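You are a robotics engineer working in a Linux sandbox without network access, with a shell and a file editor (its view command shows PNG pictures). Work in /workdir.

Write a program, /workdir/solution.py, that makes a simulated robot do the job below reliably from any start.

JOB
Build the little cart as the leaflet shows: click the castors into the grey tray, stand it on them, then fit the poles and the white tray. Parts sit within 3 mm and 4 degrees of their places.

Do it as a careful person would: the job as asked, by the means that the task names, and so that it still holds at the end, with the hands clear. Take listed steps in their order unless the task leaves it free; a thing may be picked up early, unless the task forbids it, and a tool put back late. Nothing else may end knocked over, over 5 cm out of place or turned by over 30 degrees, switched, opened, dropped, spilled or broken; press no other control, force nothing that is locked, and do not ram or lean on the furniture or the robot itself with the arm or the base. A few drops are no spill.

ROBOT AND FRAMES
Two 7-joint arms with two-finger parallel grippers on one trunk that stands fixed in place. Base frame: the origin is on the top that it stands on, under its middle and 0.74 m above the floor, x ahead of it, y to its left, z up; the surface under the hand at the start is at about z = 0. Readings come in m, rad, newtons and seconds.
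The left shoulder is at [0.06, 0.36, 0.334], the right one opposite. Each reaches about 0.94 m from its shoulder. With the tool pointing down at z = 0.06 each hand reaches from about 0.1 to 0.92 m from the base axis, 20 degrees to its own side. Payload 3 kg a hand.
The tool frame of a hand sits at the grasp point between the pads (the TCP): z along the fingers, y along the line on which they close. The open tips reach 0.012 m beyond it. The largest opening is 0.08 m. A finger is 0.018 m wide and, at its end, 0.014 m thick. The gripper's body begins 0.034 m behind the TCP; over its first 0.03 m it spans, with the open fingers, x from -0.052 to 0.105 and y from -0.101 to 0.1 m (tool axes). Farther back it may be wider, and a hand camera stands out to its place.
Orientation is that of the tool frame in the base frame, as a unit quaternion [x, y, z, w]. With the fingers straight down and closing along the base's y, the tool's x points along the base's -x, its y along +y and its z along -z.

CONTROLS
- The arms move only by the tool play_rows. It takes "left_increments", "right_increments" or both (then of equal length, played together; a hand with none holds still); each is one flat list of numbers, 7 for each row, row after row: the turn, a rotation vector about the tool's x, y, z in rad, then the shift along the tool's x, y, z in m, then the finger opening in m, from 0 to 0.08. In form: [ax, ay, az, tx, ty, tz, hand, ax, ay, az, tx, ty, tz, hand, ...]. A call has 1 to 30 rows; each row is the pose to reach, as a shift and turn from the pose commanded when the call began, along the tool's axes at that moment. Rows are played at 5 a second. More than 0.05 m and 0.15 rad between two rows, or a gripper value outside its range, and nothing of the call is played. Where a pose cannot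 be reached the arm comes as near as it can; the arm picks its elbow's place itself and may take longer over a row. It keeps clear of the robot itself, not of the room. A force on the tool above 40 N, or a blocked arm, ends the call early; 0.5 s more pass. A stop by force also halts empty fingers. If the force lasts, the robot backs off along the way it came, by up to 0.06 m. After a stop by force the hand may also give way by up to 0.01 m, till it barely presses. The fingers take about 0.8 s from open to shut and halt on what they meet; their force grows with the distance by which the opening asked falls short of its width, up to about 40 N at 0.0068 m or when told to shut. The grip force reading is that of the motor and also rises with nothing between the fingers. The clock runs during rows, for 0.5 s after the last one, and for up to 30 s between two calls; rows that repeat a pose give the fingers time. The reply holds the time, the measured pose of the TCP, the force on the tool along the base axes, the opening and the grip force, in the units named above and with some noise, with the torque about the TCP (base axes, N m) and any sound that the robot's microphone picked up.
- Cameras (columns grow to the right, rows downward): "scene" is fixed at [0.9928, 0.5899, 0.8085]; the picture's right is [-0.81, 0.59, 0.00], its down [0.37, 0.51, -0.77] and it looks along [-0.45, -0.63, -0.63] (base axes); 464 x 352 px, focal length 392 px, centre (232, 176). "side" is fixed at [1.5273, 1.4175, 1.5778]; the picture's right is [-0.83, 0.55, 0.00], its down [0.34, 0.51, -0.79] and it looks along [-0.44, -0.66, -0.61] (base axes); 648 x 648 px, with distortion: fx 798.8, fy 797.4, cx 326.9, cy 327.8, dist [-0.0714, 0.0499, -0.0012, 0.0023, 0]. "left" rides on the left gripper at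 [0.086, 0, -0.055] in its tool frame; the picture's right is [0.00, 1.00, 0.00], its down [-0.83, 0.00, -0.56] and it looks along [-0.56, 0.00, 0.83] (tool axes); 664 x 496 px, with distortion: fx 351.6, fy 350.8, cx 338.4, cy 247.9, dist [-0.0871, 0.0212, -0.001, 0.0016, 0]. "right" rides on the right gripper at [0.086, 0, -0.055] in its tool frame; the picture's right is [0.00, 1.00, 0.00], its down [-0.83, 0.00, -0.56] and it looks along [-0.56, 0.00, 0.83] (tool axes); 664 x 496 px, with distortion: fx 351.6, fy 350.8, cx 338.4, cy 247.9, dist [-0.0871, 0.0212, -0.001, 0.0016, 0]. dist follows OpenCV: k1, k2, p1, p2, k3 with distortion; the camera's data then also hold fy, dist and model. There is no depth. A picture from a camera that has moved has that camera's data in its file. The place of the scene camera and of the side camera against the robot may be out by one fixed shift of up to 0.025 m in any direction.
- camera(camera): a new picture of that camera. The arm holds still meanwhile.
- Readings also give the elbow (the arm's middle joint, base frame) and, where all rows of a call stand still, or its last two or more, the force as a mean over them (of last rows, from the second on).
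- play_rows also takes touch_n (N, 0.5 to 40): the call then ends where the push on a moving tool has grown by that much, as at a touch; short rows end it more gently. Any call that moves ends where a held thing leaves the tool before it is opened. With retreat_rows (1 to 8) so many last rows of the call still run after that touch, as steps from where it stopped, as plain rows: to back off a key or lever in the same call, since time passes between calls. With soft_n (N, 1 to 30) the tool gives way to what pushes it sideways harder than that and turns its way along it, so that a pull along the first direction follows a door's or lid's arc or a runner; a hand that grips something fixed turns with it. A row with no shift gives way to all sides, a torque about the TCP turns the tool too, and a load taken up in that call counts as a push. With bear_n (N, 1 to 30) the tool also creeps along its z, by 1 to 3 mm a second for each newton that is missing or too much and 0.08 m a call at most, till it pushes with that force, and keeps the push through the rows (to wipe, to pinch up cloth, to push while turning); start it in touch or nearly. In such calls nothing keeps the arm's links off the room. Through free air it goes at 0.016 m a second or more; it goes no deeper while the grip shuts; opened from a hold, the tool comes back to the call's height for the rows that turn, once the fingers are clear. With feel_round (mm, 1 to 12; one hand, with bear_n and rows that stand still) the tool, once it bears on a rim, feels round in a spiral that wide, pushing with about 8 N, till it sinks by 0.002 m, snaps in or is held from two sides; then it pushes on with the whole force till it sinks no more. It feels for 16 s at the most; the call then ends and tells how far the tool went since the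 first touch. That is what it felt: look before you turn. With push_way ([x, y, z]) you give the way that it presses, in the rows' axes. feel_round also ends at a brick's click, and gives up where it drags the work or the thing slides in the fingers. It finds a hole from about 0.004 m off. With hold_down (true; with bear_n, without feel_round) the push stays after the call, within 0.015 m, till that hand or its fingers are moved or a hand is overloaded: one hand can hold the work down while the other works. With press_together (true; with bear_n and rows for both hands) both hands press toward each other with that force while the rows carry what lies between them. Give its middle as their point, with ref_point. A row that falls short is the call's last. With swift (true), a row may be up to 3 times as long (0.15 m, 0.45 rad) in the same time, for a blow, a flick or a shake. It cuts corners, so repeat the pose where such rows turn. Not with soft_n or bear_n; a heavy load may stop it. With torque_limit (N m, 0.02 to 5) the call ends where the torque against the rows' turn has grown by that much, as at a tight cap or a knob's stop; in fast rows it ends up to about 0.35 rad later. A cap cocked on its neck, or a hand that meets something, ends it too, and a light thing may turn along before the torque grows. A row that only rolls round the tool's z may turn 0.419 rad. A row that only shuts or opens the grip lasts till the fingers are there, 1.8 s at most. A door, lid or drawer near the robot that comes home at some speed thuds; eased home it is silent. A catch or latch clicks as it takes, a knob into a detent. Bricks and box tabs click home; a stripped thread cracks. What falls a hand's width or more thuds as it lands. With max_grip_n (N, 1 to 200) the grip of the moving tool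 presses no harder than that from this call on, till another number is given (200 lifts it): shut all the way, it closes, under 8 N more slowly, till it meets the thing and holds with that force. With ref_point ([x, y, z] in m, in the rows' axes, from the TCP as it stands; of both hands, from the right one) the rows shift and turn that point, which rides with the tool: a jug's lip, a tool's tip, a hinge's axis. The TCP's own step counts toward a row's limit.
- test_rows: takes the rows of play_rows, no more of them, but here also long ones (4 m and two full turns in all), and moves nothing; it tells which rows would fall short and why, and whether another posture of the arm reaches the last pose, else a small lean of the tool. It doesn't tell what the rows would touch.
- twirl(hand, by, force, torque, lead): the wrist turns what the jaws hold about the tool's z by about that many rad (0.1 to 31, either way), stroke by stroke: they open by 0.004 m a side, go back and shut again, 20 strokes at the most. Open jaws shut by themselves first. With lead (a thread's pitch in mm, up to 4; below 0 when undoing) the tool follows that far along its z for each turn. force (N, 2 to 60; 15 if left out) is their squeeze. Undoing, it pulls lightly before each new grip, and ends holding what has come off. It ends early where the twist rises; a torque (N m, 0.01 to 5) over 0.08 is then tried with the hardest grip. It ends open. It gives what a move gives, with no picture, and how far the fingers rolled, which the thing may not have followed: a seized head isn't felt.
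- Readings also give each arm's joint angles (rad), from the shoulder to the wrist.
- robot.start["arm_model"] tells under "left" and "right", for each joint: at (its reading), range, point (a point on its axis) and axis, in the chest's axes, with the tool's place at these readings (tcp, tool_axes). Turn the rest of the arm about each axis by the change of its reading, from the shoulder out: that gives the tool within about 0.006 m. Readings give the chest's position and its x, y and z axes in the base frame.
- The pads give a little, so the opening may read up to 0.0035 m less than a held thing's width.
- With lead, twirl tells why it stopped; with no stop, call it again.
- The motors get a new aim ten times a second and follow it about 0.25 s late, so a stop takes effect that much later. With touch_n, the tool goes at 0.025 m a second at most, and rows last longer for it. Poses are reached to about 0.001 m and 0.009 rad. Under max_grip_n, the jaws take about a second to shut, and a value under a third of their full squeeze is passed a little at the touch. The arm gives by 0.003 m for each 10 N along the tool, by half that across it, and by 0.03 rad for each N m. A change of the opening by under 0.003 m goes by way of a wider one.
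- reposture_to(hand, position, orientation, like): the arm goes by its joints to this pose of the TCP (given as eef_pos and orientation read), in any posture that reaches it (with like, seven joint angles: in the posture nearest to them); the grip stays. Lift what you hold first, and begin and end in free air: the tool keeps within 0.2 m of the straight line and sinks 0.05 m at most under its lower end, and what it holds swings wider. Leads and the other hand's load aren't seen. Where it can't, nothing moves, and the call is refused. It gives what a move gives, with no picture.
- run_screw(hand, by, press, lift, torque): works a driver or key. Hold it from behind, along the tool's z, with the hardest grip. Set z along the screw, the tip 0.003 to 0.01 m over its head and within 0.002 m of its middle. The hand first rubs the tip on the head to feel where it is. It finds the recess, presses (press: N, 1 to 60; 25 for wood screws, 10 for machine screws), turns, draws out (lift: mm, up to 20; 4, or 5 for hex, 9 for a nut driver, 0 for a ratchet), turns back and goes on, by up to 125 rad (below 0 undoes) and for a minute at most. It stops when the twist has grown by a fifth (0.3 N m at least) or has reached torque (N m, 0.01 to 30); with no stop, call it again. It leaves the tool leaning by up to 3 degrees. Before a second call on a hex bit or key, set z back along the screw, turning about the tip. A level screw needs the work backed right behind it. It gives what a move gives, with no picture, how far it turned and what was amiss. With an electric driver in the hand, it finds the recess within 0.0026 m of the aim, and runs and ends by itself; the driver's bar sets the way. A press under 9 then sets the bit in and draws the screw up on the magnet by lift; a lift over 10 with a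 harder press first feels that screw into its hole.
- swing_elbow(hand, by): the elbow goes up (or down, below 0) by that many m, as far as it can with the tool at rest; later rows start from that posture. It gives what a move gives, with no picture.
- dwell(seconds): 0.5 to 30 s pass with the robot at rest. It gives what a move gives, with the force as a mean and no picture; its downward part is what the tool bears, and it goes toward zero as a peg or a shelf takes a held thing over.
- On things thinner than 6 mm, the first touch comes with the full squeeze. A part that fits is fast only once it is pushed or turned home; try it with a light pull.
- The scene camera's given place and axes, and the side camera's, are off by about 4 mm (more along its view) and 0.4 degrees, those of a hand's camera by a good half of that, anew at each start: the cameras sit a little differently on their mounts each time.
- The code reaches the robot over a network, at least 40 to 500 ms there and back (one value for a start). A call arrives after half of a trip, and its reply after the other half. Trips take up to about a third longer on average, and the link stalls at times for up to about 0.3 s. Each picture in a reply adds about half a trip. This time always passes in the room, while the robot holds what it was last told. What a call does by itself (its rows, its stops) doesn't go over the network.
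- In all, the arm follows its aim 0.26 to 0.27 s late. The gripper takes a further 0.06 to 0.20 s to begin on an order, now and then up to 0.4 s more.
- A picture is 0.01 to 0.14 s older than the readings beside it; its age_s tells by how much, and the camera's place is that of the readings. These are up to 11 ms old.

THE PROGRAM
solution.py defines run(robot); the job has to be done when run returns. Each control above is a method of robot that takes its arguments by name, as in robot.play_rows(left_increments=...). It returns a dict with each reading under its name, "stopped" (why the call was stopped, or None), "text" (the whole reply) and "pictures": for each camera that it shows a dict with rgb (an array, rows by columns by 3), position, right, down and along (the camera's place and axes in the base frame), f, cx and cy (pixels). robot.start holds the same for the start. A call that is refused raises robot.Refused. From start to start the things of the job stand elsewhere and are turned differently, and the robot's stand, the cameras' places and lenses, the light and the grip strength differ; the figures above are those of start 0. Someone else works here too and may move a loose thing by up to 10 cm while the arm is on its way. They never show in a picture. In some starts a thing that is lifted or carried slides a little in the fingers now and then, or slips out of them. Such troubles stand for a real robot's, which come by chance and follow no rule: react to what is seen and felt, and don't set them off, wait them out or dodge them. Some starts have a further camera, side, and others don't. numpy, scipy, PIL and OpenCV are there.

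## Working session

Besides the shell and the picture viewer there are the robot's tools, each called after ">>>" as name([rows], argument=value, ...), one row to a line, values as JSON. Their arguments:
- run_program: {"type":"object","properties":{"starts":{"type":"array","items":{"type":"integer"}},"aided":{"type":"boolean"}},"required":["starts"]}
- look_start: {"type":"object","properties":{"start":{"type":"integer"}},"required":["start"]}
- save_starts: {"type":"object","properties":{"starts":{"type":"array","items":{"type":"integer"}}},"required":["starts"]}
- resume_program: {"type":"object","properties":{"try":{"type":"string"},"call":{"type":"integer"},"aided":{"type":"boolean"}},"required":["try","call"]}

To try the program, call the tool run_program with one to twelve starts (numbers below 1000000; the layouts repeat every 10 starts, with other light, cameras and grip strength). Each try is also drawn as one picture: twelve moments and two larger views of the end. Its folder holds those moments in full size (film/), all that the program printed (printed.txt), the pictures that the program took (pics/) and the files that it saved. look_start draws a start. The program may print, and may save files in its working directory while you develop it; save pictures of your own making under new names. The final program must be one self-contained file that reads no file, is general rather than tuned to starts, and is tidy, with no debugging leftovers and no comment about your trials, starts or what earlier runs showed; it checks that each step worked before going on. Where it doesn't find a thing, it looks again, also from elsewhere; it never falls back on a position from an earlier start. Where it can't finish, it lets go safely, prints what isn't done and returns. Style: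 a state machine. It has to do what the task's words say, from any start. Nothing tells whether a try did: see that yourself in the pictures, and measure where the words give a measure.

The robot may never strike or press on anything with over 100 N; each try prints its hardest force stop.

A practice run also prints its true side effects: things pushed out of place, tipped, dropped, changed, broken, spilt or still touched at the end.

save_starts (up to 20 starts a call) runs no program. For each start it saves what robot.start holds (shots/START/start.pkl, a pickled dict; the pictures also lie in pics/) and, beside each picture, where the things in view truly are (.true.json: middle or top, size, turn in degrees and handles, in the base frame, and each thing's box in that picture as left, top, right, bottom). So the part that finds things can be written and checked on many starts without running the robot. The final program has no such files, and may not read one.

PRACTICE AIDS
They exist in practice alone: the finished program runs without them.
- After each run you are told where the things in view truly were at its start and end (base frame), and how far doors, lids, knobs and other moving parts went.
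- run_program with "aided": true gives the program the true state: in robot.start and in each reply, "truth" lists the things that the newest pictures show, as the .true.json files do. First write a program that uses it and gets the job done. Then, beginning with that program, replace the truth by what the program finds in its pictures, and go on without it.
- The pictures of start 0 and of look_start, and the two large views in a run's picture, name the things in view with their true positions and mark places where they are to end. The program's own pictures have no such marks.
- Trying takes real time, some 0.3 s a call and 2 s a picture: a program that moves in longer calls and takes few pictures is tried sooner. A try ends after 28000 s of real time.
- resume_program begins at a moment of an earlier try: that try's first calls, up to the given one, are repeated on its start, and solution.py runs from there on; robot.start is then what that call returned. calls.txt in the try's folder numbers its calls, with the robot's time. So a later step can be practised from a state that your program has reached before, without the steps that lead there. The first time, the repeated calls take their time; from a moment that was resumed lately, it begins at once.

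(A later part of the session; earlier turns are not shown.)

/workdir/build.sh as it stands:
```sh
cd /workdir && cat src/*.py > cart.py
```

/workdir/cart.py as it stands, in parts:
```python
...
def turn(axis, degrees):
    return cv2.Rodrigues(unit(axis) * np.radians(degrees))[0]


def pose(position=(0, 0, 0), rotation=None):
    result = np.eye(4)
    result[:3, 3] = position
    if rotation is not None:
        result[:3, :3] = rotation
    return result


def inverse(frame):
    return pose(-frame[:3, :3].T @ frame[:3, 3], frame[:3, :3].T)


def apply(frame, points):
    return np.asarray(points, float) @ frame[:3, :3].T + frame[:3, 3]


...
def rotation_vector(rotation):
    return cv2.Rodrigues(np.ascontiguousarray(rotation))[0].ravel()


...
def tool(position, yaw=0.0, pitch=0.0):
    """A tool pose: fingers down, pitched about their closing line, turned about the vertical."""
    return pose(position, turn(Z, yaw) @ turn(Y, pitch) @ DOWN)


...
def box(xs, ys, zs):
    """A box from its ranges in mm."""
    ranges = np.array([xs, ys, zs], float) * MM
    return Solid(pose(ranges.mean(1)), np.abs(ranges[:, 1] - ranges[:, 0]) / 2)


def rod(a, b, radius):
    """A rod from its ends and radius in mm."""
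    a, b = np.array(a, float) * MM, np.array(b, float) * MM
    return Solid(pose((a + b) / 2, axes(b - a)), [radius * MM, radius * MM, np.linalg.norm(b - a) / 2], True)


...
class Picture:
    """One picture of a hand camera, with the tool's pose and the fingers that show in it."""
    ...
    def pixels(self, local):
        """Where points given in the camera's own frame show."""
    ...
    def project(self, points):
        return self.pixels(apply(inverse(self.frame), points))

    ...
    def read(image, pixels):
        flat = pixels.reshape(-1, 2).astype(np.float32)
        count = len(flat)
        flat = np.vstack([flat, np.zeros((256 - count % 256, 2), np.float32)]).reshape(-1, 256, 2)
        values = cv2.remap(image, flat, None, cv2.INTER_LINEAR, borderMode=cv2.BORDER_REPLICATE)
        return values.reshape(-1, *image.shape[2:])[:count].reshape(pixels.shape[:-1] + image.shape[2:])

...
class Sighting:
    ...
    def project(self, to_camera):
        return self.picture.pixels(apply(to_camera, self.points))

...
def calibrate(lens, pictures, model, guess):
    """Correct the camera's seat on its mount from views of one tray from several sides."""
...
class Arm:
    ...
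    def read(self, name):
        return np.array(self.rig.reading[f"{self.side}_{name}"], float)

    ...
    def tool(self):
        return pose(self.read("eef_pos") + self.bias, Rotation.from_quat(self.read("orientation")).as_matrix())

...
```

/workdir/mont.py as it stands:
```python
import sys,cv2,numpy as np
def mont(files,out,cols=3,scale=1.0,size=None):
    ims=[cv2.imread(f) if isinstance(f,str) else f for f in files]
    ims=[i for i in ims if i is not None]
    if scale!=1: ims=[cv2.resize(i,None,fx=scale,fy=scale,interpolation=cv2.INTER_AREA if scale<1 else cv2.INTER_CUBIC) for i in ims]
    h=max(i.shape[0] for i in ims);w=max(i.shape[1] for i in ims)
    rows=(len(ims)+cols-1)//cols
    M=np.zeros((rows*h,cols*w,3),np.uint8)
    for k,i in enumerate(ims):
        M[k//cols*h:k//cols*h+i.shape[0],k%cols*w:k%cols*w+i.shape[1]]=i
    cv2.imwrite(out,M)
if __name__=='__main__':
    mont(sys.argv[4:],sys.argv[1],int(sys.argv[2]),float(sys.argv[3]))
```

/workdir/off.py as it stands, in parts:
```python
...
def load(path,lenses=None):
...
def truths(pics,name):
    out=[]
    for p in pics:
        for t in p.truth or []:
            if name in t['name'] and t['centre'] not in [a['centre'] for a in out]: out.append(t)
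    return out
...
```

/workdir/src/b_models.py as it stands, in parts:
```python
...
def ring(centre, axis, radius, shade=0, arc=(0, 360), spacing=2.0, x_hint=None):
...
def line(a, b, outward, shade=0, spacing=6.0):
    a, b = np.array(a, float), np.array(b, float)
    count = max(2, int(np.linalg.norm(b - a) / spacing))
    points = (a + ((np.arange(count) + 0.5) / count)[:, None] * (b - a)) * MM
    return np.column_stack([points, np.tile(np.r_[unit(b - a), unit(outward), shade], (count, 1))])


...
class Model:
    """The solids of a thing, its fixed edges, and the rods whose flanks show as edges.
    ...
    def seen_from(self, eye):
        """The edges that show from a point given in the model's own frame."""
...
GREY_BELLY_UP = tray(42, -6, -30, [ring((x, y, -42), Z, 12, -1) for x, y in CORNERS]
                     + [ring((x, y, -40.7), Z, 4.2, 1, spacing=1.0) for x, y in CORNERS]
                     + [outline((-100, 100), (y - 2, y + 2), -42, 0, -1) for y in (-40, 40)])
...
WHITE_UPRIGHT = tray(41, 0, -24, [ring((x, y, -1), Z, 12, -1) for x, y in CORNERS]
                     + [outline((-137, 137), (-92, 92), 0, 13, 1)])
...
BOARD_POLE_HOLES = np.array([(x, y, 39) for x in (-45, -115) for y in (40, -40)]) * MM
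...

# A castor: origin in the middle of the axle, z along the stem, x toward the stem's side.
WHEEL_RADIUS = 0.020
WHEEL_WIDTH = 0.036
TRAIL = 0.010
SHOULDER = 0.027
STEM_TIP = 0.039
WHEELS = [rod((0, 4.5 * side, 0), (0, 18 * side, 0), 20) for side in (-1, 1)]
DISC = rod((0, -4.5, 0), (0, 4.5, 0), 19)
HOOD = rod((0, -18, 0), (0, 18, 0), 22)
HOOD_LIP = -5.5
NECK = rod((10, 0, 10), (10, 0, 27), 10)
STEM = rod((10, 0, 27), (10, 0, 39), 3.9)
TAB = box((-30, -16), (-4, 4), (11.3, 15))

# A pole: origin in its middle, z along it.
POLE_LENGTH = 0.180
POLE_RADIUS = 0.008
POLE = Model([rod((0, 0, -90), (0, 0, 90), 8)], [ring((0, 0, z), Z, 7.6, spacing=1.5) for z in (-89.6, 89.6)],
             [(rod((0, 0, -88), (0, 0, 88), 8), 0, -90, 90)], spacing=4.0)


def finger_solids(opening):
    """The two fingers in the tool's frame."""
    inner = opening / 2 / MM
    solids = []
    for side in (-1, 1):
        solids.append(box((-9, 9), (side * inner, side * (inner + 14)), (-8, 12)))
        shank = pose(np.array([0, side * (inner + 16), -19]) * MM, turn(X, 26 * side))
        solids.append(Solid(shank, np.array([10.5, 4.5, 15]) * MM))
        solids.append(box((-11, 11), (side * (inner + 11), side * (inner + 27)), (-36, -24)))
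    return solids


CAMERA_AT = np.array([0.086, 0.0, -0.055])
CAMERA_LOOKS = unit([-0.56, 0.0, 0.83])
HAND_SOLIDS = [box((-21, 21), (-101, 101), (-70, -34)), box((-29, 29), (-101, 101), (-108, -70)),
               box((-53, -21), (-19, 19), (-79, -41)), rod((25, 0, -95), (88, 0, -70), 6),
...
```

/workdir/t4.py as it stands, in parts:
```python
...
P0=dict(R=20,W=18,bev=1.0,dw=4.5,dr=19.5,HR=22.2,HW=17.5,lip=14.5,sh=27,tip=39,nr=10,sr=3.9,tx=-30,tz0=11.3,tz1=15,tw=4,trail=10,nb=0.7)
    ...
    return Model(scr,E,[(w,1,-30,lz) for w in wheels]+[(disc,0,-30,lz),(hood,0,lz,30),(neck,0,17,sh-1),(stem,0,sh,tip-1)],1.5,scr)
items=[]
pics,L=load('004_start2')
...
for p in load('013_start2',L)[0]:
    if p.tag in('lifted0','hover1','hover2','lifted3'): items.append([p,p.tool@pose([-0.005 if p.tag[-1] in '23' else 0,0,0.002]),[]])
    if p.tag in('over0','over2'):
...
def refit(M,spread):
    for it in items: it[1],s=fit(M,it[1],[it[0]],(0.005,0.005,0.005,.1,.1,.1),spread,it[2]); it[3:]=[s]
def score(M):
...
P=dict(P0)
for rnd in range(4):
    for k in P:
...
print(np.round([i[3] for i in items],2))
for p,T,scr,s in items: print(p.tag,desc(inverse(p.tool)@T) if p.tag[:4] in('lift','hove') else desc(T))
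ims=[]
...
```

View /workdir/v/a.png

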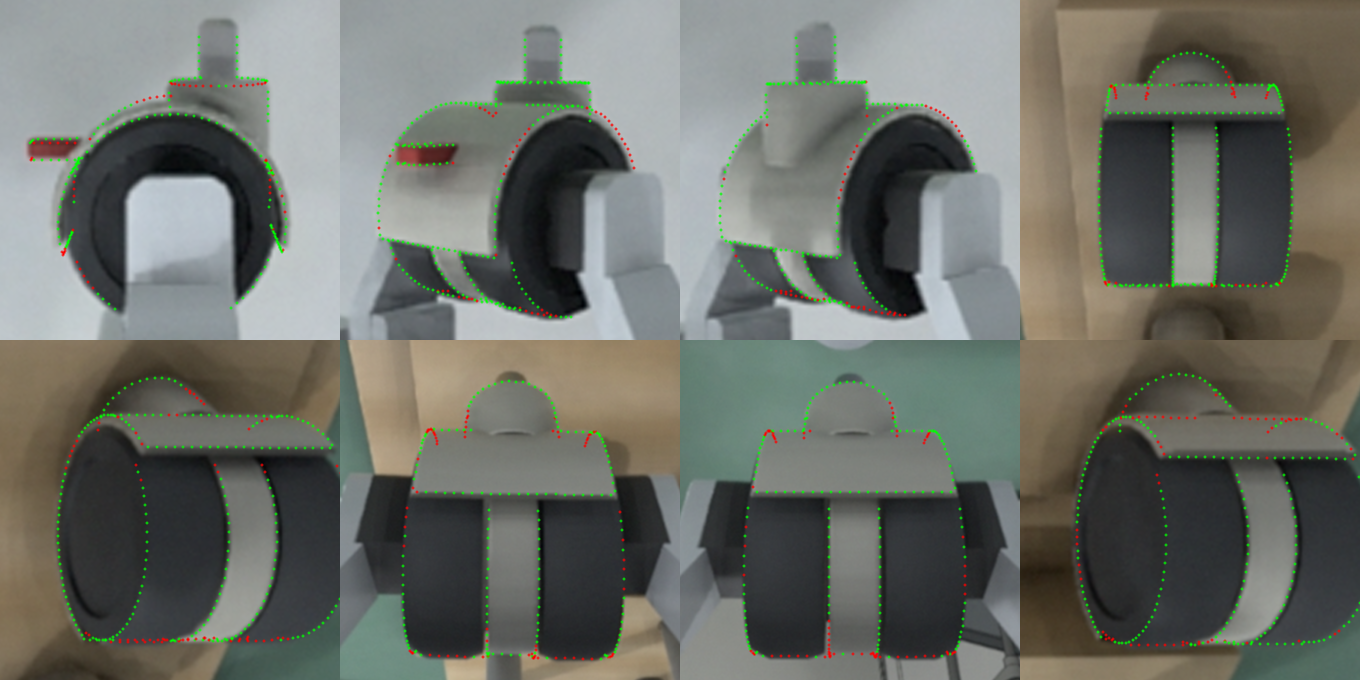

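```bash
cd /workdir; python - <<'E'
s=open('t4.py').read()
a=s.index("P0="); b=s.index("items=[]")
s=s[:a]+'''P0=dict(R=20.4,W=18,bev=1.5,dw=4.1,dr=19.8,HR=22.3,HI=20.9,HW=16.9,lip=14.5,sh=26.6,tip=38.6,nr=10,sr=3.9,tx=-29.2,tz0=11.3,tz1=14.8,tw=3.4,trail=10,nb=0.7,RF=20)
def make(R,W,bev,dw,dr,HR,HI,HW,lip,sh,tip,nr,sr,tx,tz0,tz1,tw,trail,nb,RF):
    lz=-HR*np.sin(np.radians(lip)); u=np.array([np.cos(np.radians(lip)),0,-np.sin(np.radians(lip))])
    open_arc=(lip+3,180-lip-3); covered=(180-lip,360+lip)
    E=[]
    for s in(-1,1):
        E+=[ring((0,s*(W-bev*0.3),0),Y,R-bev*0.3,1,open_arc,1.5,X), ring((0,s*HW,0),Y,HR,0,covered,2,X), ring((0,s*(W-0.3),0),Y,RF,1,covered,2,X)]
        d=ring((0,s*dw,0),Y,dr,-1,open_arc,1.5,X); d[:,6:9]=s*Y; E.append(d)
        for r in (HR,HI): E.append(line(u*r*(s,1,1)-HW*Y,u*r*(s,1,1)+HW*Y,-Z,0,2))
        E+=[line((tx,s*tw,z),(-19,s*tw,z),s*Y,0,1.5) for z in (tz0,tz1)]
    E+=[line((tx,-tw,z),(tx,tw,z),-X,0,1.5) for z in (tz0,tz1)]
    E+=[ring((trail,0,sh-nb*0.3),Z,nr-nb*0.3,0,spacing=1.5),ring((trail,0,tip-0.4),Z,sr-0.4,0,spacing=0.7)]
    wheels=[rod((0,dw*s,0),(0,(W-bev)*s,0),R) for s in(-1,1)]; disc=rod((0,-dw,0),(0,dw,0),dr); hood=rod((0,-HW,0),(0,HW,0),HR)
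    neck=rod((trail,0,10),(trail,0,sh),nr); stem=rod((trail,0,sh),(trail,0,tip),sr); tab=box((tx,-16),(-tw,tw),(tz0,tz1))
    scr=[rod((0,-W+0.5,0),(0,W-0.5,0),19.8),rod((trail,0,10),(trail,0,sh-0.5),nr-0.3),rod((trail,0,sh),(trail,0,tip-0.5),sr-0.3),tab]+[rod((x,-16.8,z),(x,16.8,z),19) for x,z in((-2.8,1.3),(0,3.1),(2.8,1.3))]
    return Model(scr,E,[(w,1,-30,lz) for w in wheels]+[(disc,0,-30,lz),(hood,0,lz,30),(neck,0,17,sh-1),(stem,0,sh,tip-1)],1.5,scr)
'''+s[b:]
s=s.replace("(0.005,0.005,0.005,.1,.1,.1),spread","(0.005,0.005,0.005,.001,.001,.02),spread")
s=s.replace("items.append([p,p.tool@pose([-0.005 if p.tag[-1] in '23' else 0,0,0.002]),[]])","items.append([p,p.tool@pose([-0.005 if p.tag[-1] in '23' else 0,0,0.002]),[]])")
s=s.replace("('lifted0','hover1','hover2','lifted3')","('lifted0','lifted1','hover0','hover3','hover1','hover2','lifted3')")
s=s.replace("for p,T,scr,s in items: print","""for it in items[7:]:
    T,s=fit(M,it[1],[it[0]],(0.005,0.005,0.005,.1,.1,.1),0.002,it[2]); print(it[0].tag,(inverse(it[1])@T)[:3,3]*1000,np.degrees(rotation_vector((inverse(it[1])@T)[:3,:3])).round(1),'tip',(apply(inverse(it[1])@T,[.01,0,.039])*1000-[10,0,39]).round(1))
for p,T,scr,s in items[7:]: print""")
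open('t4.py','w').write(s)
E
python t4.py | cut -c1-330
```

```text
0.6105912136545781 [0.84 0.84 0.75 0.82 0.82 0.7  0.78 0.83 0.71 0.73 0.68 0.59 0.55 0.66 0.66 0.64 0.6  0.61 0.6  0.67]
0.621 {'R': 20.4, 'W': 18, 'bev': 1.5, 'dw': 4.1, 'dr': 19.8, 'HR': 22.3, 'HI': 20.9, 'HW': 16.9, 'lip': 14.5, 'sh': 26.6, 'tip': 38.6, 'nr': 10.4, 'sr': 3.9, 'tx': -28.8, 'tz0': 10.9, 'tz1': 14.4, 'tw': 3.4, 'trail': 10, 'nb': 1.1, 'RF': 20.0}
0.638 {'R': 20.4, 'W': 18, 'bev': 1.5, 'dw': 4.1, 'dr': 19.8, 'HR': 21.9, 'HI': 20.9, 'HW': 16.9, 'lip': 14.5, 'sh': 26.6, 'tip': 38.6, 'nr': 10.4, 'sr': 3.9, 'tx': -28.4, 'tz0': 10.9, 'tz1': 14.4, 'tw': 3.4, 'trail': 10, 'nb': 1.1, 'RF': 20.0}
0.646 {'R': 20.4, 'W': 18, 'bev': 1.3, 'dw': 4.1, 'dr': 19.6, 'HR': 21.9, 'HI': 20.9, 'HW': 16.9, 'lip': 14.5, 'sh': 26.6, 'tip': 38.6, 'nr': 10.4, 'sr': 3.9, 'tx': -28.2, 'tz0': 10.7, 'tz1': 14.4, 'tw': 3.4, 'trail': 10, 'nb': 1.1, 'RF': 20.0}
0.647 {'R': 20.4, 'W': 18, 'bev': 1.3, 'dw': 4.1, 'dr': 19.6, 'HR': 21.9, 'HI': 20.9, 'HW': 16.9, 'lip': 14.5, 'sh': 26.6, 'tip': 38.6, 'nr': 10.4, 'sr': 3.9, 'tx': -28.0, 'tz0': 10.7, 'tz1': 14.4, 'tw': 3.4, 'trail': 10, 'nb': 1.1, 'RF': 20.0}
[0.88 0.82 0.79 0.86 0.87 0.74 0.8  0.81 0.68 0.76 0.72 0.64 0.58 0.66 0.67 0.7  0.6  0.68 0.67 0.7 ]
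over0 [-0.4639 -0.1137  0.0587] [ 0.4 -1.9  0.1] tip [-1.7 -0.3  0.4]
over0 [ 0.4183 -0.5149 -0.6628] [-1.5 -1.3 -0.2] tip [-0.5  0.5 -0.5]
over0 [ 0.3813 -0.1496 -0.1837] [0.4 0.3 0.4] tip [ 0.6 -0.4 -0.2]
over0 [0.1725 0.1067 0.2767] [-0.2  0.9 -0.3] tip [0.8 0.2 0.1]
lifted0 [ 0.3481  0.1014 -0.0852] [-0.4 -1.5 -0.4] tip [-0.7  0.3  0.2]
hover0 [0.244  0.1498 0.1005] [-0.5 -1.4 -0.3] tip [-0.7  0.4  0.3]
lifted1 [-0.0561  0.1066 -0.0108] [-0.3 -0.2 -0.4] tip [-0.2  0.2  0. ]
hover1 [0.2148 0.0688 0.2483] [-0.1 -1.5 -0.1] tip [-0.8  0.1  0.5]
over2 [0.1768 0.1194 0.6826] [-0.4  1.8 -0.3] tip [1.4 0.3 0.4]
over2 [ 1.0648 -0.2113 -0.8573] [-1.7 -1.8 -0.7] tip [-0.1  0.8 -0.6]
hover2 [ 0.4754 -0.0928 -0.0249] [ 0.2 -1.3  0.2] tip [-0.4 -0.2  0.2]
lifted3 [ 0.4025 -0.0601 -0.1053] [ 0.1 -1.4  0.1] tip [-0.5 -0.1  0.1]
hover3 [-0.1088  0.0894  0.0818] [-0.2  0.1 -0.2] tip [-0.1  0.2  0.1]
over0 [ 616.1  -362.6    53.42] yaw -0.06 z [-0. -0. -1.]
over0 [ 614.48 -444.48   51.47] yaw -0.35 z [-0. -0. -1.]
over0 [ 535.37 -362.54   53.48] yaw -0.33 z [ 0.  0. -1.]
over0 [ 533.03 -444.21   51.69] yaw 0.02 z [ 0. -0. -1.]
lifted0 [-2.23 -0.62  0.73] yaw 0.88 z [0. 0. 1.]
hover0 [-2.08 -0.7   0.63] yaw 0.73 z [0. 0. 1.]
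lifted1 [-0.05 -0.32  0.39] yaw 0.05 z [-0.  0.  1.]
hover1 [-0.16 -0.37  0.34] yaw -0.03 z [-0.  0.  1.]
over2 [ 535.18 -362.59   54.27] yaw -0.14 z [ 0. -0. -1.]
over2 [ 534.39 -443.97   52.41] yaw 0.31 z [ 0. -0. -1.]
hover2 [-5.74 -0.27  1.45] yaw -0.02 z [0. 0. 1.]
lifted3 [-6.39 -0.36  1.43] yaw -0.39 z [ 0. -0.  1.]
hover3 [-6.5  -0.15  1.38] yaw -0.22 z [0. 0. 1.]
```

View /workdir/v/a.png

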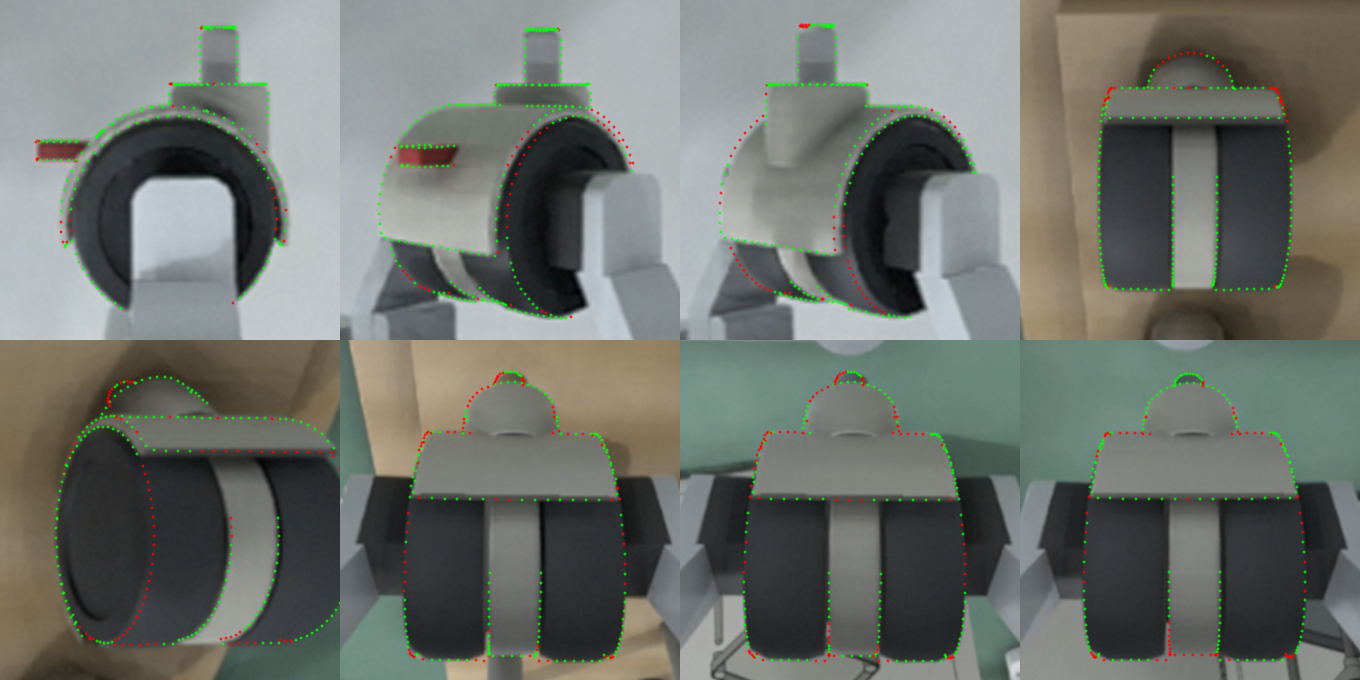

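```bash
cd /workdir; sed -i 's/(0,W-0.5,0),19.8)/(0,W-0.5,0),19.6)/; s/19) for x,z in((-2.8,1.3),(0,3.1),(2.8,1.3))/17.5) for x,z in((-3.7,2.8),(0,4.6),(3.7,2.8))/; s/for rnd in range(4)/for rnd in range(1,4)/' t4.py; python t4.py | cut -c1-330 | head -19
```

```text
0.607578257908142 [0.81 0.8  0.76 0.81 0.82 0.63 0.75 0.81 0.62 0.73 0.66 0.56 0.55 0.62 0.56 0.79 0.63 0.62 0.63 0.66]
0.625 {'R': 20.4, 'W': 18, 'bev': 1.1, 'dw': 4.1, 'dr': 19.8, 'HR': 21.9, 'HI': 20.9, 'HW': 16.9, 'lip': 14.5, 'sh': 26.6, 'tip': 38.6, 'nr': 10.0, 'sr': 3.9, 'tx': -29.2, 'tz0': 10.9, 'tz1': 14.4, 'tw': 3.4, 'trail': 10, 'nb': 0.7, 'RF': 20.0}
0.643 {'R': 20.4, 'W': 18, 'bev': 1.1, 'dw': 4.1, 'dr': 19.8, 'HR': 21.7, 'HI': 21.1, 'HW': 16.9, 'lip': 14.5, 'sh': 26.6, 'tip': 38.6, 'nr': 10.0, 'sr': 3.7, 'tx': -29.0, 'tz0': 10.9, 'tz1': 14.4, 'tw': 3.2, 'trail': 10, 'nb': 0.7, 'RF': 19.8}
0.665 {'R': 20.2, 'W': 18, 'bev': 0.9, 'dw': 4.1, 'dr': 19.6, 'HR': 21.5, 'HI': 21.3, 'HW': 16.9, 'lip': 14.5, 'sh': 26.6, 'tip': 38.6, 'nr': 10.2, 'sr': 3.7, 'tx': -28.8, 'tz0': 10.9, 'tz1': 14.4, 'tw': 3.2, 'trail': 10, 'nb': 0.9, 'RF': 19.6}
[0.83 0.84 0.82 0.8  0.76 0.71 0.78 0.9  0.66 0.8  0.64 0.66 0.62 0.76 0.76 0.88 0.64 0.67 0.72 0.71]
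over0 [ 0.6739 -0.13    0.1008] [ 0.5 -2.5  0. ] tip [-1.  -0.4  0.5]
over0 [ 1.7453 -1.2008 -1.8153] [-1.2 -2.9 -0.2] tip [-0.2 -0.4 -1.4]
over0 [-0.044  -0.1583 -0.2518] [ 0.4 -0.8  0.4] tip [-0.6 -0.4 -0.1]
over0 [0.2811 0.1255 0.3625] [-0.5  1.2 -0.3] tip [1.1 0.4 0.1]
lifted0 [0.0392 0.2458 0.1047] [-0.9 -1.9 -0.4] tip [-1.3  0.8  0.4]
hover0 [0.0676 0.2679 0.1667] [-0.8 -1.7 -0.4] tip [-1.1  0.8  0.4]
lifted1 [-0.0005  0.115  -0.0917] [-0.3 -0.3 -0.3] tip [-0.2  0.3 -0. ]
hover1 [0.1782 0.0337 0.018 ] [-0.  -2.  -0.2] tip [-1.2  0.   0.3]
over2 [0.0003 0.1912 0.0883] [-0.7  0.3 -0.3] tip [0.2 0.6 0. ]
over2 [0.1133 0.5251 0.0723] [-1.5  0.5 -0.8] tip [ 0.4  1.4 -0. ]
hover2 [ 0.1953 -0.0467  0.2542] [ 0.2 -1.4  0.1] tip [-0.7 -0.2  0.5]
lifted3 [ 0.1074 -0.0522  0.2099] [ 0.1 -1.4  0.2] tip [-0.8 -0.1  0.4]
hover3 [-0.0305  0.0571  0.034 ] [-0.2  0.1 -0.1] tip [0.  0.1 0. ]
over0 [ 614.95 -362.61   53.04] yaw -0.07 z [-0.  0. -1.]
```

```bash
cd /workdir; python - <<'E'
exec(open('t4.py').read().split("refit(M,0.004)")[0])
p=[i for i in items if i[0].tag=='hover1'][0][0]
col=int(p.project(p.tool[:3,3])[0])
for c0,c1 in ((col-2,col+3),(col+35,col+45)):
    prof=p.rgb[:,c0:c1].mean((1,2)); g=np.gradient(prof)
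    print([(r,round(float(g[r]),1)) for r in range(265,490) if abs(g[r])>1.2 and abs(g[r])>=max(abs(g[r-1]),abs(g[r+1]))])
base=[it[1].copy() for it in items]
for ch in (dict(),dict(R=20.5,HR=22.4),dict(R=20.5,HR=22.4,lip=13),dict(R=20.5,HR=22.4,lip=16),dict(R=20.5,HR=22,HI=20.5,lip=15),dict(R=20.5,HR=22.4,sh=27.2,tip=39.2),dict(R=20.5,HR=22.4,sh=26,tip=38)):
    M=make(**{**P0,**ch}); out=[]
    for it,b in list(zip(items,base))[7:]:
        T,s=fit(M,b,[it[0]],(0.005,0.005,0.005,.1,.1,.1),0.003,it[2]); out.append([np.degrees(rotation_vector((inverse(b)@T)[:3,:3]))[1],s])
    out=np.array(out); print(ch,out[:,0].round(1),out[:,1].mean().round(2))
it=[i for i in items if i[0].tag=='hover1'][0]; M=make(**P0); T,s=fit(M,it[1],[p],(0.005,0.005,0.005,.001,.001,.02),0.003)
tc=inverse(p.frame)@T; E=M.seen_from(inverse(tc)[:3,3]); E=E[(abs(E[:,4])>0.9)&(abs(E[:,1])<0.011)]
print(sorted({(round(float(q[1]),0),round(e[0]*1000,1),round(e[2]*1000,1)) for e,q in zip(E,p.pixels(apply(tc,E[:,:3])))})[::2])
E
```

```text
[(268, -10.7), (274, 13.1), (307, 3.2), (309, -18.1), (312, 10.6), (353, -14.7), (356, -4.9), (361, 3.1), (365, 1.9), (368, 4.0), (371, 3.1), (373, 2.6), (377, 1.5), (432, -1.4), (436, -1.3), (441, -1.6), (447, -1.3), (462, 1.2), (466, 4.8)]
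[(310, -1.6), (353, -14.5), (356, -12.1), (368, 1.7), (472, 21.9)]
{} [-1.1 -0.4 -0.7  0.9 -1.  -0.8 -1.  -1.1 -0.2 -0.5 -1.  -0.6 -0.8] 0.7
{'R': 20.5, 'HR': 22.4} [-1.  -1.3  2.6  1.  -0.9 -0.8 -0.9 -1.  -0.2 -1.3 -0.8 -0.5 -0.6] 0.68
{'R': 20.5, 'HR': 22.4, 'lip': 13} [0.1 0.5 3.4 2.  0.  0.2 0.  0.  1.3 0.6 0.2 0.7 0.2] 0.71
{'R': 20.5, 'HR': 22.4, 'lip': 16} [-1.6 -3.3 -1.7  0.4 -1.7 -1.6 -1.9 -1.9 -1.4 -3.4 -1.8 -1.6 -1.7] 0.66
{'R': 20.5, 'HR': 22, 'HI': 20.5, 'lip': 15} [-1.6 -1.4 -1.3  0.6 -1.5 -1.2 -1.6 -1.6 -1.  -1.2 -1.4 -1.1 -1.2] 0.7
{'R': 20.5, 'HR': 22.4, 'sh': 27.2, 'tip': 39.2} [-1.1 -1.4  2.   0.6 -1.3 -1.2 -1.3 -1.3 -0.3 -1.1 -1.2 -0.9 -1.1] 0.7
{'R': 20.5, 'HR': 22.4, 'sh': 26, 'tip': 38} [-0.5 -1.8 -0.1  1.8 -0.4 -0.3 -0.5 -0.6  0.  -1.1 -0.4  0.  -0.3] 0.67
[(267.0, np.float64(13.5), np.float64(38.2)), (274.0, np.float64(19.8), np.float64(26.4)), (276.0, np.float64(19.1), np.float64(26.4)), (354.0, np.float64(21.6), np.float64(-5.6)), (466.0, np.float64(-7.7), np.float64(-18.2))]
```

```bash
cd /workdir; python - <<'E'
s=open('src/b_models.py').read()
a=s.index("# A castor:"); b=s.index("# A pole:")
s=s[:a]+'''# A castor: origin in the middle of the axle, z along the stem, x toward the stem's side.
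WHEEL_RADIUS = 0.0205
WHEEL_WIDTH = 0.036
SHOULDER = np.array([0.010, 0.0, 0.0265])
STEM_TIP = np.array([0.010, 0.0, 0.0385])
WHEEL = rod((0, -18, 0), (0, 18, 0), 20.5)
HOOD = rod((0, -16.9, 0), (0, 16.9, 0), 22.4)
HOOD_LIP = -5.0
NECK = rod((10, 0, 10), (10, 0, 26.5), 10)
STEM = rod((10, 0, 26.5), (10, 0, 38.5), 3.9)
TAB = box((-29.2, -16), (-3.4, 3.4), (11.2, 14.7))


def castor():
    edges = [ring((10, 0, 26.4), Z, 9.8, spacing=1.5), ring((10, 0, 38.2), Z, 3.5, spacing=0.7)]
    edges += [line((-29.2, -3.4, z), (-29.2, 3.4, z), -X, 0, 1.5) for z in (11.2, 14.7)]
    flanks = [(rod((0, -4.1, 0), (0, 4.1, 0), 19.8), 0, -30, HOOD_LIP), (HOOD, 0, HOOD_LIP, 30),
              (NECK, 0, 17, 25.5), (STEM, 0, 26.5, 37.5)]
    for side in (-1, 1):
        hub = ring((0, 4.1 * side, 0), Y, 19.8, -1, (16, 164), 1.5, X)
        hub[:, 6:9] = side * Y
        edges += [hub, ring((0, 17.55 * side, 0), Y, 20.05, 1, (16, 164), 1.5, X),
                  ring((0, 17.7 * side, 0), Y, 20, 1, (167, 373), 2, X),
                  ring((0, 16.9 * side, 0), Y, 22.4, 0, (167, 373), 2, X)]
        edges += [line((x * side, -16.9, z), (x * side, 16.9, z), -Z, 0, 2) for x, z in ((21.83, -5.04), (20.36, -4.7))]
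        edges += [line((-29.2, 3.4 * side, z), (-19, 3.4 * side, z), side * Y, 0, 1.5) for z in (11.2, 14.7)]
        flanks.append((rod((0, 4.1 * side, 0), (0, 16.5 * side, 0), 20.5), 1, -30, HOOD_LIP))
    screens = [rod((0, -17.5, 0), (0, 17.5, 0), 19.6), rod((10, 0, 10), (10, 0, 26), 9.7),
               rod((10, 0, 26), (10, 0, 38), 3.6), TAB]
    screens += [rod((x, -16.8, z), (x, 16.8, z), 17.5) for x, z in ((-3.7, 2.8), (0, 4.6), (3.7, 2.8))]
    return Model([rod((0, -18, 1), (0, 18, 1), 21.5), NECK, STEM], edges, flanks, 1.5, screens)


CASTOR = castor()

'''+s[b:]
open('src/b_models.py','w').write(s)
E
cat > t5.py <<'E'
from off import *
np.set_printoptions(precision=2,suppress=True,linewidth=220)
cal={}
for s in range(10):
    pics,L=load(f'008_start{s}')
    g=truths(pics,'grey')[0]; w=truths(pics,'white')[0]; b=truths(pics,'board')[0]
    G=pose([*g['centre'][:2],0],turn(Z,g['yaw'])@turn(X,180)); W=pose([*w['centre'][:2],0.041],turn(Z,w['yaw'])); B=pose([*b['centre'][:2],0])
    R=[p for p in pics if p.hand=='right' and p.tag=='calib']; Lp=[p for p in pics if p.hand=='left' and p.tag=='calib']
    G,sg=calibrate(L['right'],R,GREY_BELLY_UP,G); W,sw=calibrate(L['left'],Lp,WHITE_UPRIGHT,W)
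    cal[s]=(L,G,W,B)
    p=pics[3]
    def col(P):
        c=np.median(Picture.read(p.smooth,p.project(np.array(P))),0)+6; return np.array([np.log(c[0]/c[1]),np.log(c[2]/c[1]),np.log(c.mean())])
    cs=[c['centre'] for c in truths(pics,'castor') if c['tilt']<3]
    tab=col([[x,y,0] for x in (0.62,0.66,0.69) for y in (-0.25,-0.2,-0.1)])
    fing=col([apply(p.tool,[0.0105,s_*0.0565,-0.02]) for s_ in(-1,1)])
    grey=col(apply(G,[[x,0,-0.03] for x in(-.1,-.05,0,.05,.1)]))
    out=dict(fing=fing,table=tab,wood=col(apply(B,[[x,y,0.009] for x in(-.1,0,.1) for y in(.085,)])),wheel=col([[c[0],c[1]+d,0.072] for c in cs for d in(-.011,.011)]),disc=col([[c[0],c[1],0.071] for c in cs]),red=col([[c[0]-.025,c[1],0.041] for c in cs]),pole=col(apply(B,BOARD_POLE_HOLES+[0,0,0.15])))
    print(s,round(sg,2),round(sw,2),'grey',grey,*[f'{k} {v-grey}' for k,v in out.items()])
pickle.dump(cal,open('v/cal.pkl','wb'))
E
python t5.py
```

```text
0 0.91 0.89 grey [-0.1   0.12  4.78] fing [ 0.01 -0.02  0.23] table [-0.22 -0.16 -0.41] wood [ 0.21 -0.32 -0.25] wheel [-0.01  0.01 -0.92] disc [ 0.04 -0.1   0.08] red [ 0.98 -0.15 -1.05] pole [ 0.02 -0.03 -0.11]
1 0.94 0.9 grey [-0.1   0.12  4.76] fing [ 0.02 -0.03  0.26] table [-0.23 -0.16 -0.37] wood [ 0.22 -0.33 -0.17] wheel [ 0.01  0.01 -0.9 ] disc [ 0.05 -0.11  0.06] red [ 0.88 -0.17 -1.11] pole [ 0.03 -0.04 -0.08]
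2 0.9 0.92 grey [-0.06  0.06  4.68] fing [ 0.01 -0.03  0.24] table [-0.22 -0.15 -0.35] wood [ 0.21 -0.33 -0.17] wheel [-0.   -0.01 -0.86] disc [ 0.04 -0.11  0.15] red [ 0.83 -0.19 -0.93] pole [ 0.03 -0.04 -0.02]
3 0.91 0.84 grey [-0.01 -0.01  4.76] fing [ 0.   -0.02  0.18] table [-0.22 -0.16 -0.33] wood [ 0.22 -0.33 -0.12] wheel [ 0.01  0.   -0.81] disc [ 0.05 -0.1   0.16] red [ 0.68 -0.17 -0.91] pole [ 0.02 -0.04  0.03]
4 0.9 0.88 grey [-0.1   0.11  4.57] fing [ 0.02 -0.03  0.27] table [-0.21 -0.16 -0.34] wood [ 0.23 -0.33 -0.19] wheel [ 0.01  0.01 -0.86] disc [ 0.05 -0.1   0.15] red [ 0.87 -0.13 -0.99] pole [ 0.03 -0.03 -0.04]
5 0.9 0.93 grey [-0.11  0.11  4.69] fing [ 0.01 -0.03  0.14] table [-0.21 -0.16 -0.34] wood [ 0.21 -0.34 -0.15] wheel [ 0.01  0.   -0.85] disc [ 0.04 -0.1   0.16] red [ 0.92 -0.14 -1.07] pole [ 0.02 -0.04 -0.03]
6 0.92 0.92 grey [-0.1   0.07  4.67] fing [ 0.01 -0.03  0.19] table [-0.22 -0.17 -0.31] wood [ 0.22 -0.33 -0.13] wheel [-0.01 -0.01 -0.79] disc [ 0.04 -0.11  0.16] red [ 0.78 -0.23 -0.95] pole [ 0.02 -0.04 -0.08]
7 0.92 0.91 grey [-0.07  0.03  4.83] fing [ 0.01 -0.02  0.15] table [-0.22 -0.16 -0.32] wood [ 0.23 -0.38 -0.21] wheel [ 0.  -0.  -0.9] disc [ 0.05 -0.1   0.09] red [ 0.74 -0.14 -1.04] pole [ 0.02 -0.03 -0.05]
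8 0.9 0.88 grey [-0.13  0.07  4.58] fing [ 0.01 -0.03  0.19] table [-0.23 -0.15 -0.36] wood [ 0.22 -0.33 -0.19] wheel [-0.02  0.   -0.89] disc [ 0.04 -0.1   0.12] red [ 0.93 -0.23 -0.92] pole [ 0.01 -0.03 -0.05]
9 0.9 0.89 grey [-0.1   0.07  4.63] fing [ 0.01 -0.03  0.27] table [-0.23 -0.16 -0.37] wood [ 0.22 -0.31 -0.18] wheel [ 0.    0.01 -0.88] disc [ 0.05 -0.1   0.12] red [ 0.85 -0.19 -0.85] pole [ 0.02 -0.04 -0.02]
```

```bash
cd /workdir; ls; ls src runs v | head -150
```

```text
__pycache__
build.sh
cart.py
dev.py
devrig.py
exp_full.py
heat.py
last.sh
lst.py
mont.py
off.py
pics
runs
shots
solution.py
src
start0
t1.py
t2.py
t3.py
t4.py
t5.py
v
runs:
002_start0
003_start0
004_start2
005_start2
006_start2
007_start2
008_start0
008_start1
008_start2
008_start3
008_start4
008_start5
008_start6
008_start7
008_start8
008_start9
009_start2
010_start2
011_start2
012_start2
013_start2
014_start2
015_start2
016_start2
017_start2

src:
a_geometry.py
b_models.py
c_pictures.py
e_arms.py

v:
a.png
b.png
c.png
cal.pkl
rights.png
s0.png
scenes.png
state.pkl
state13.pkl
state14.pkl
state15.pkl
```

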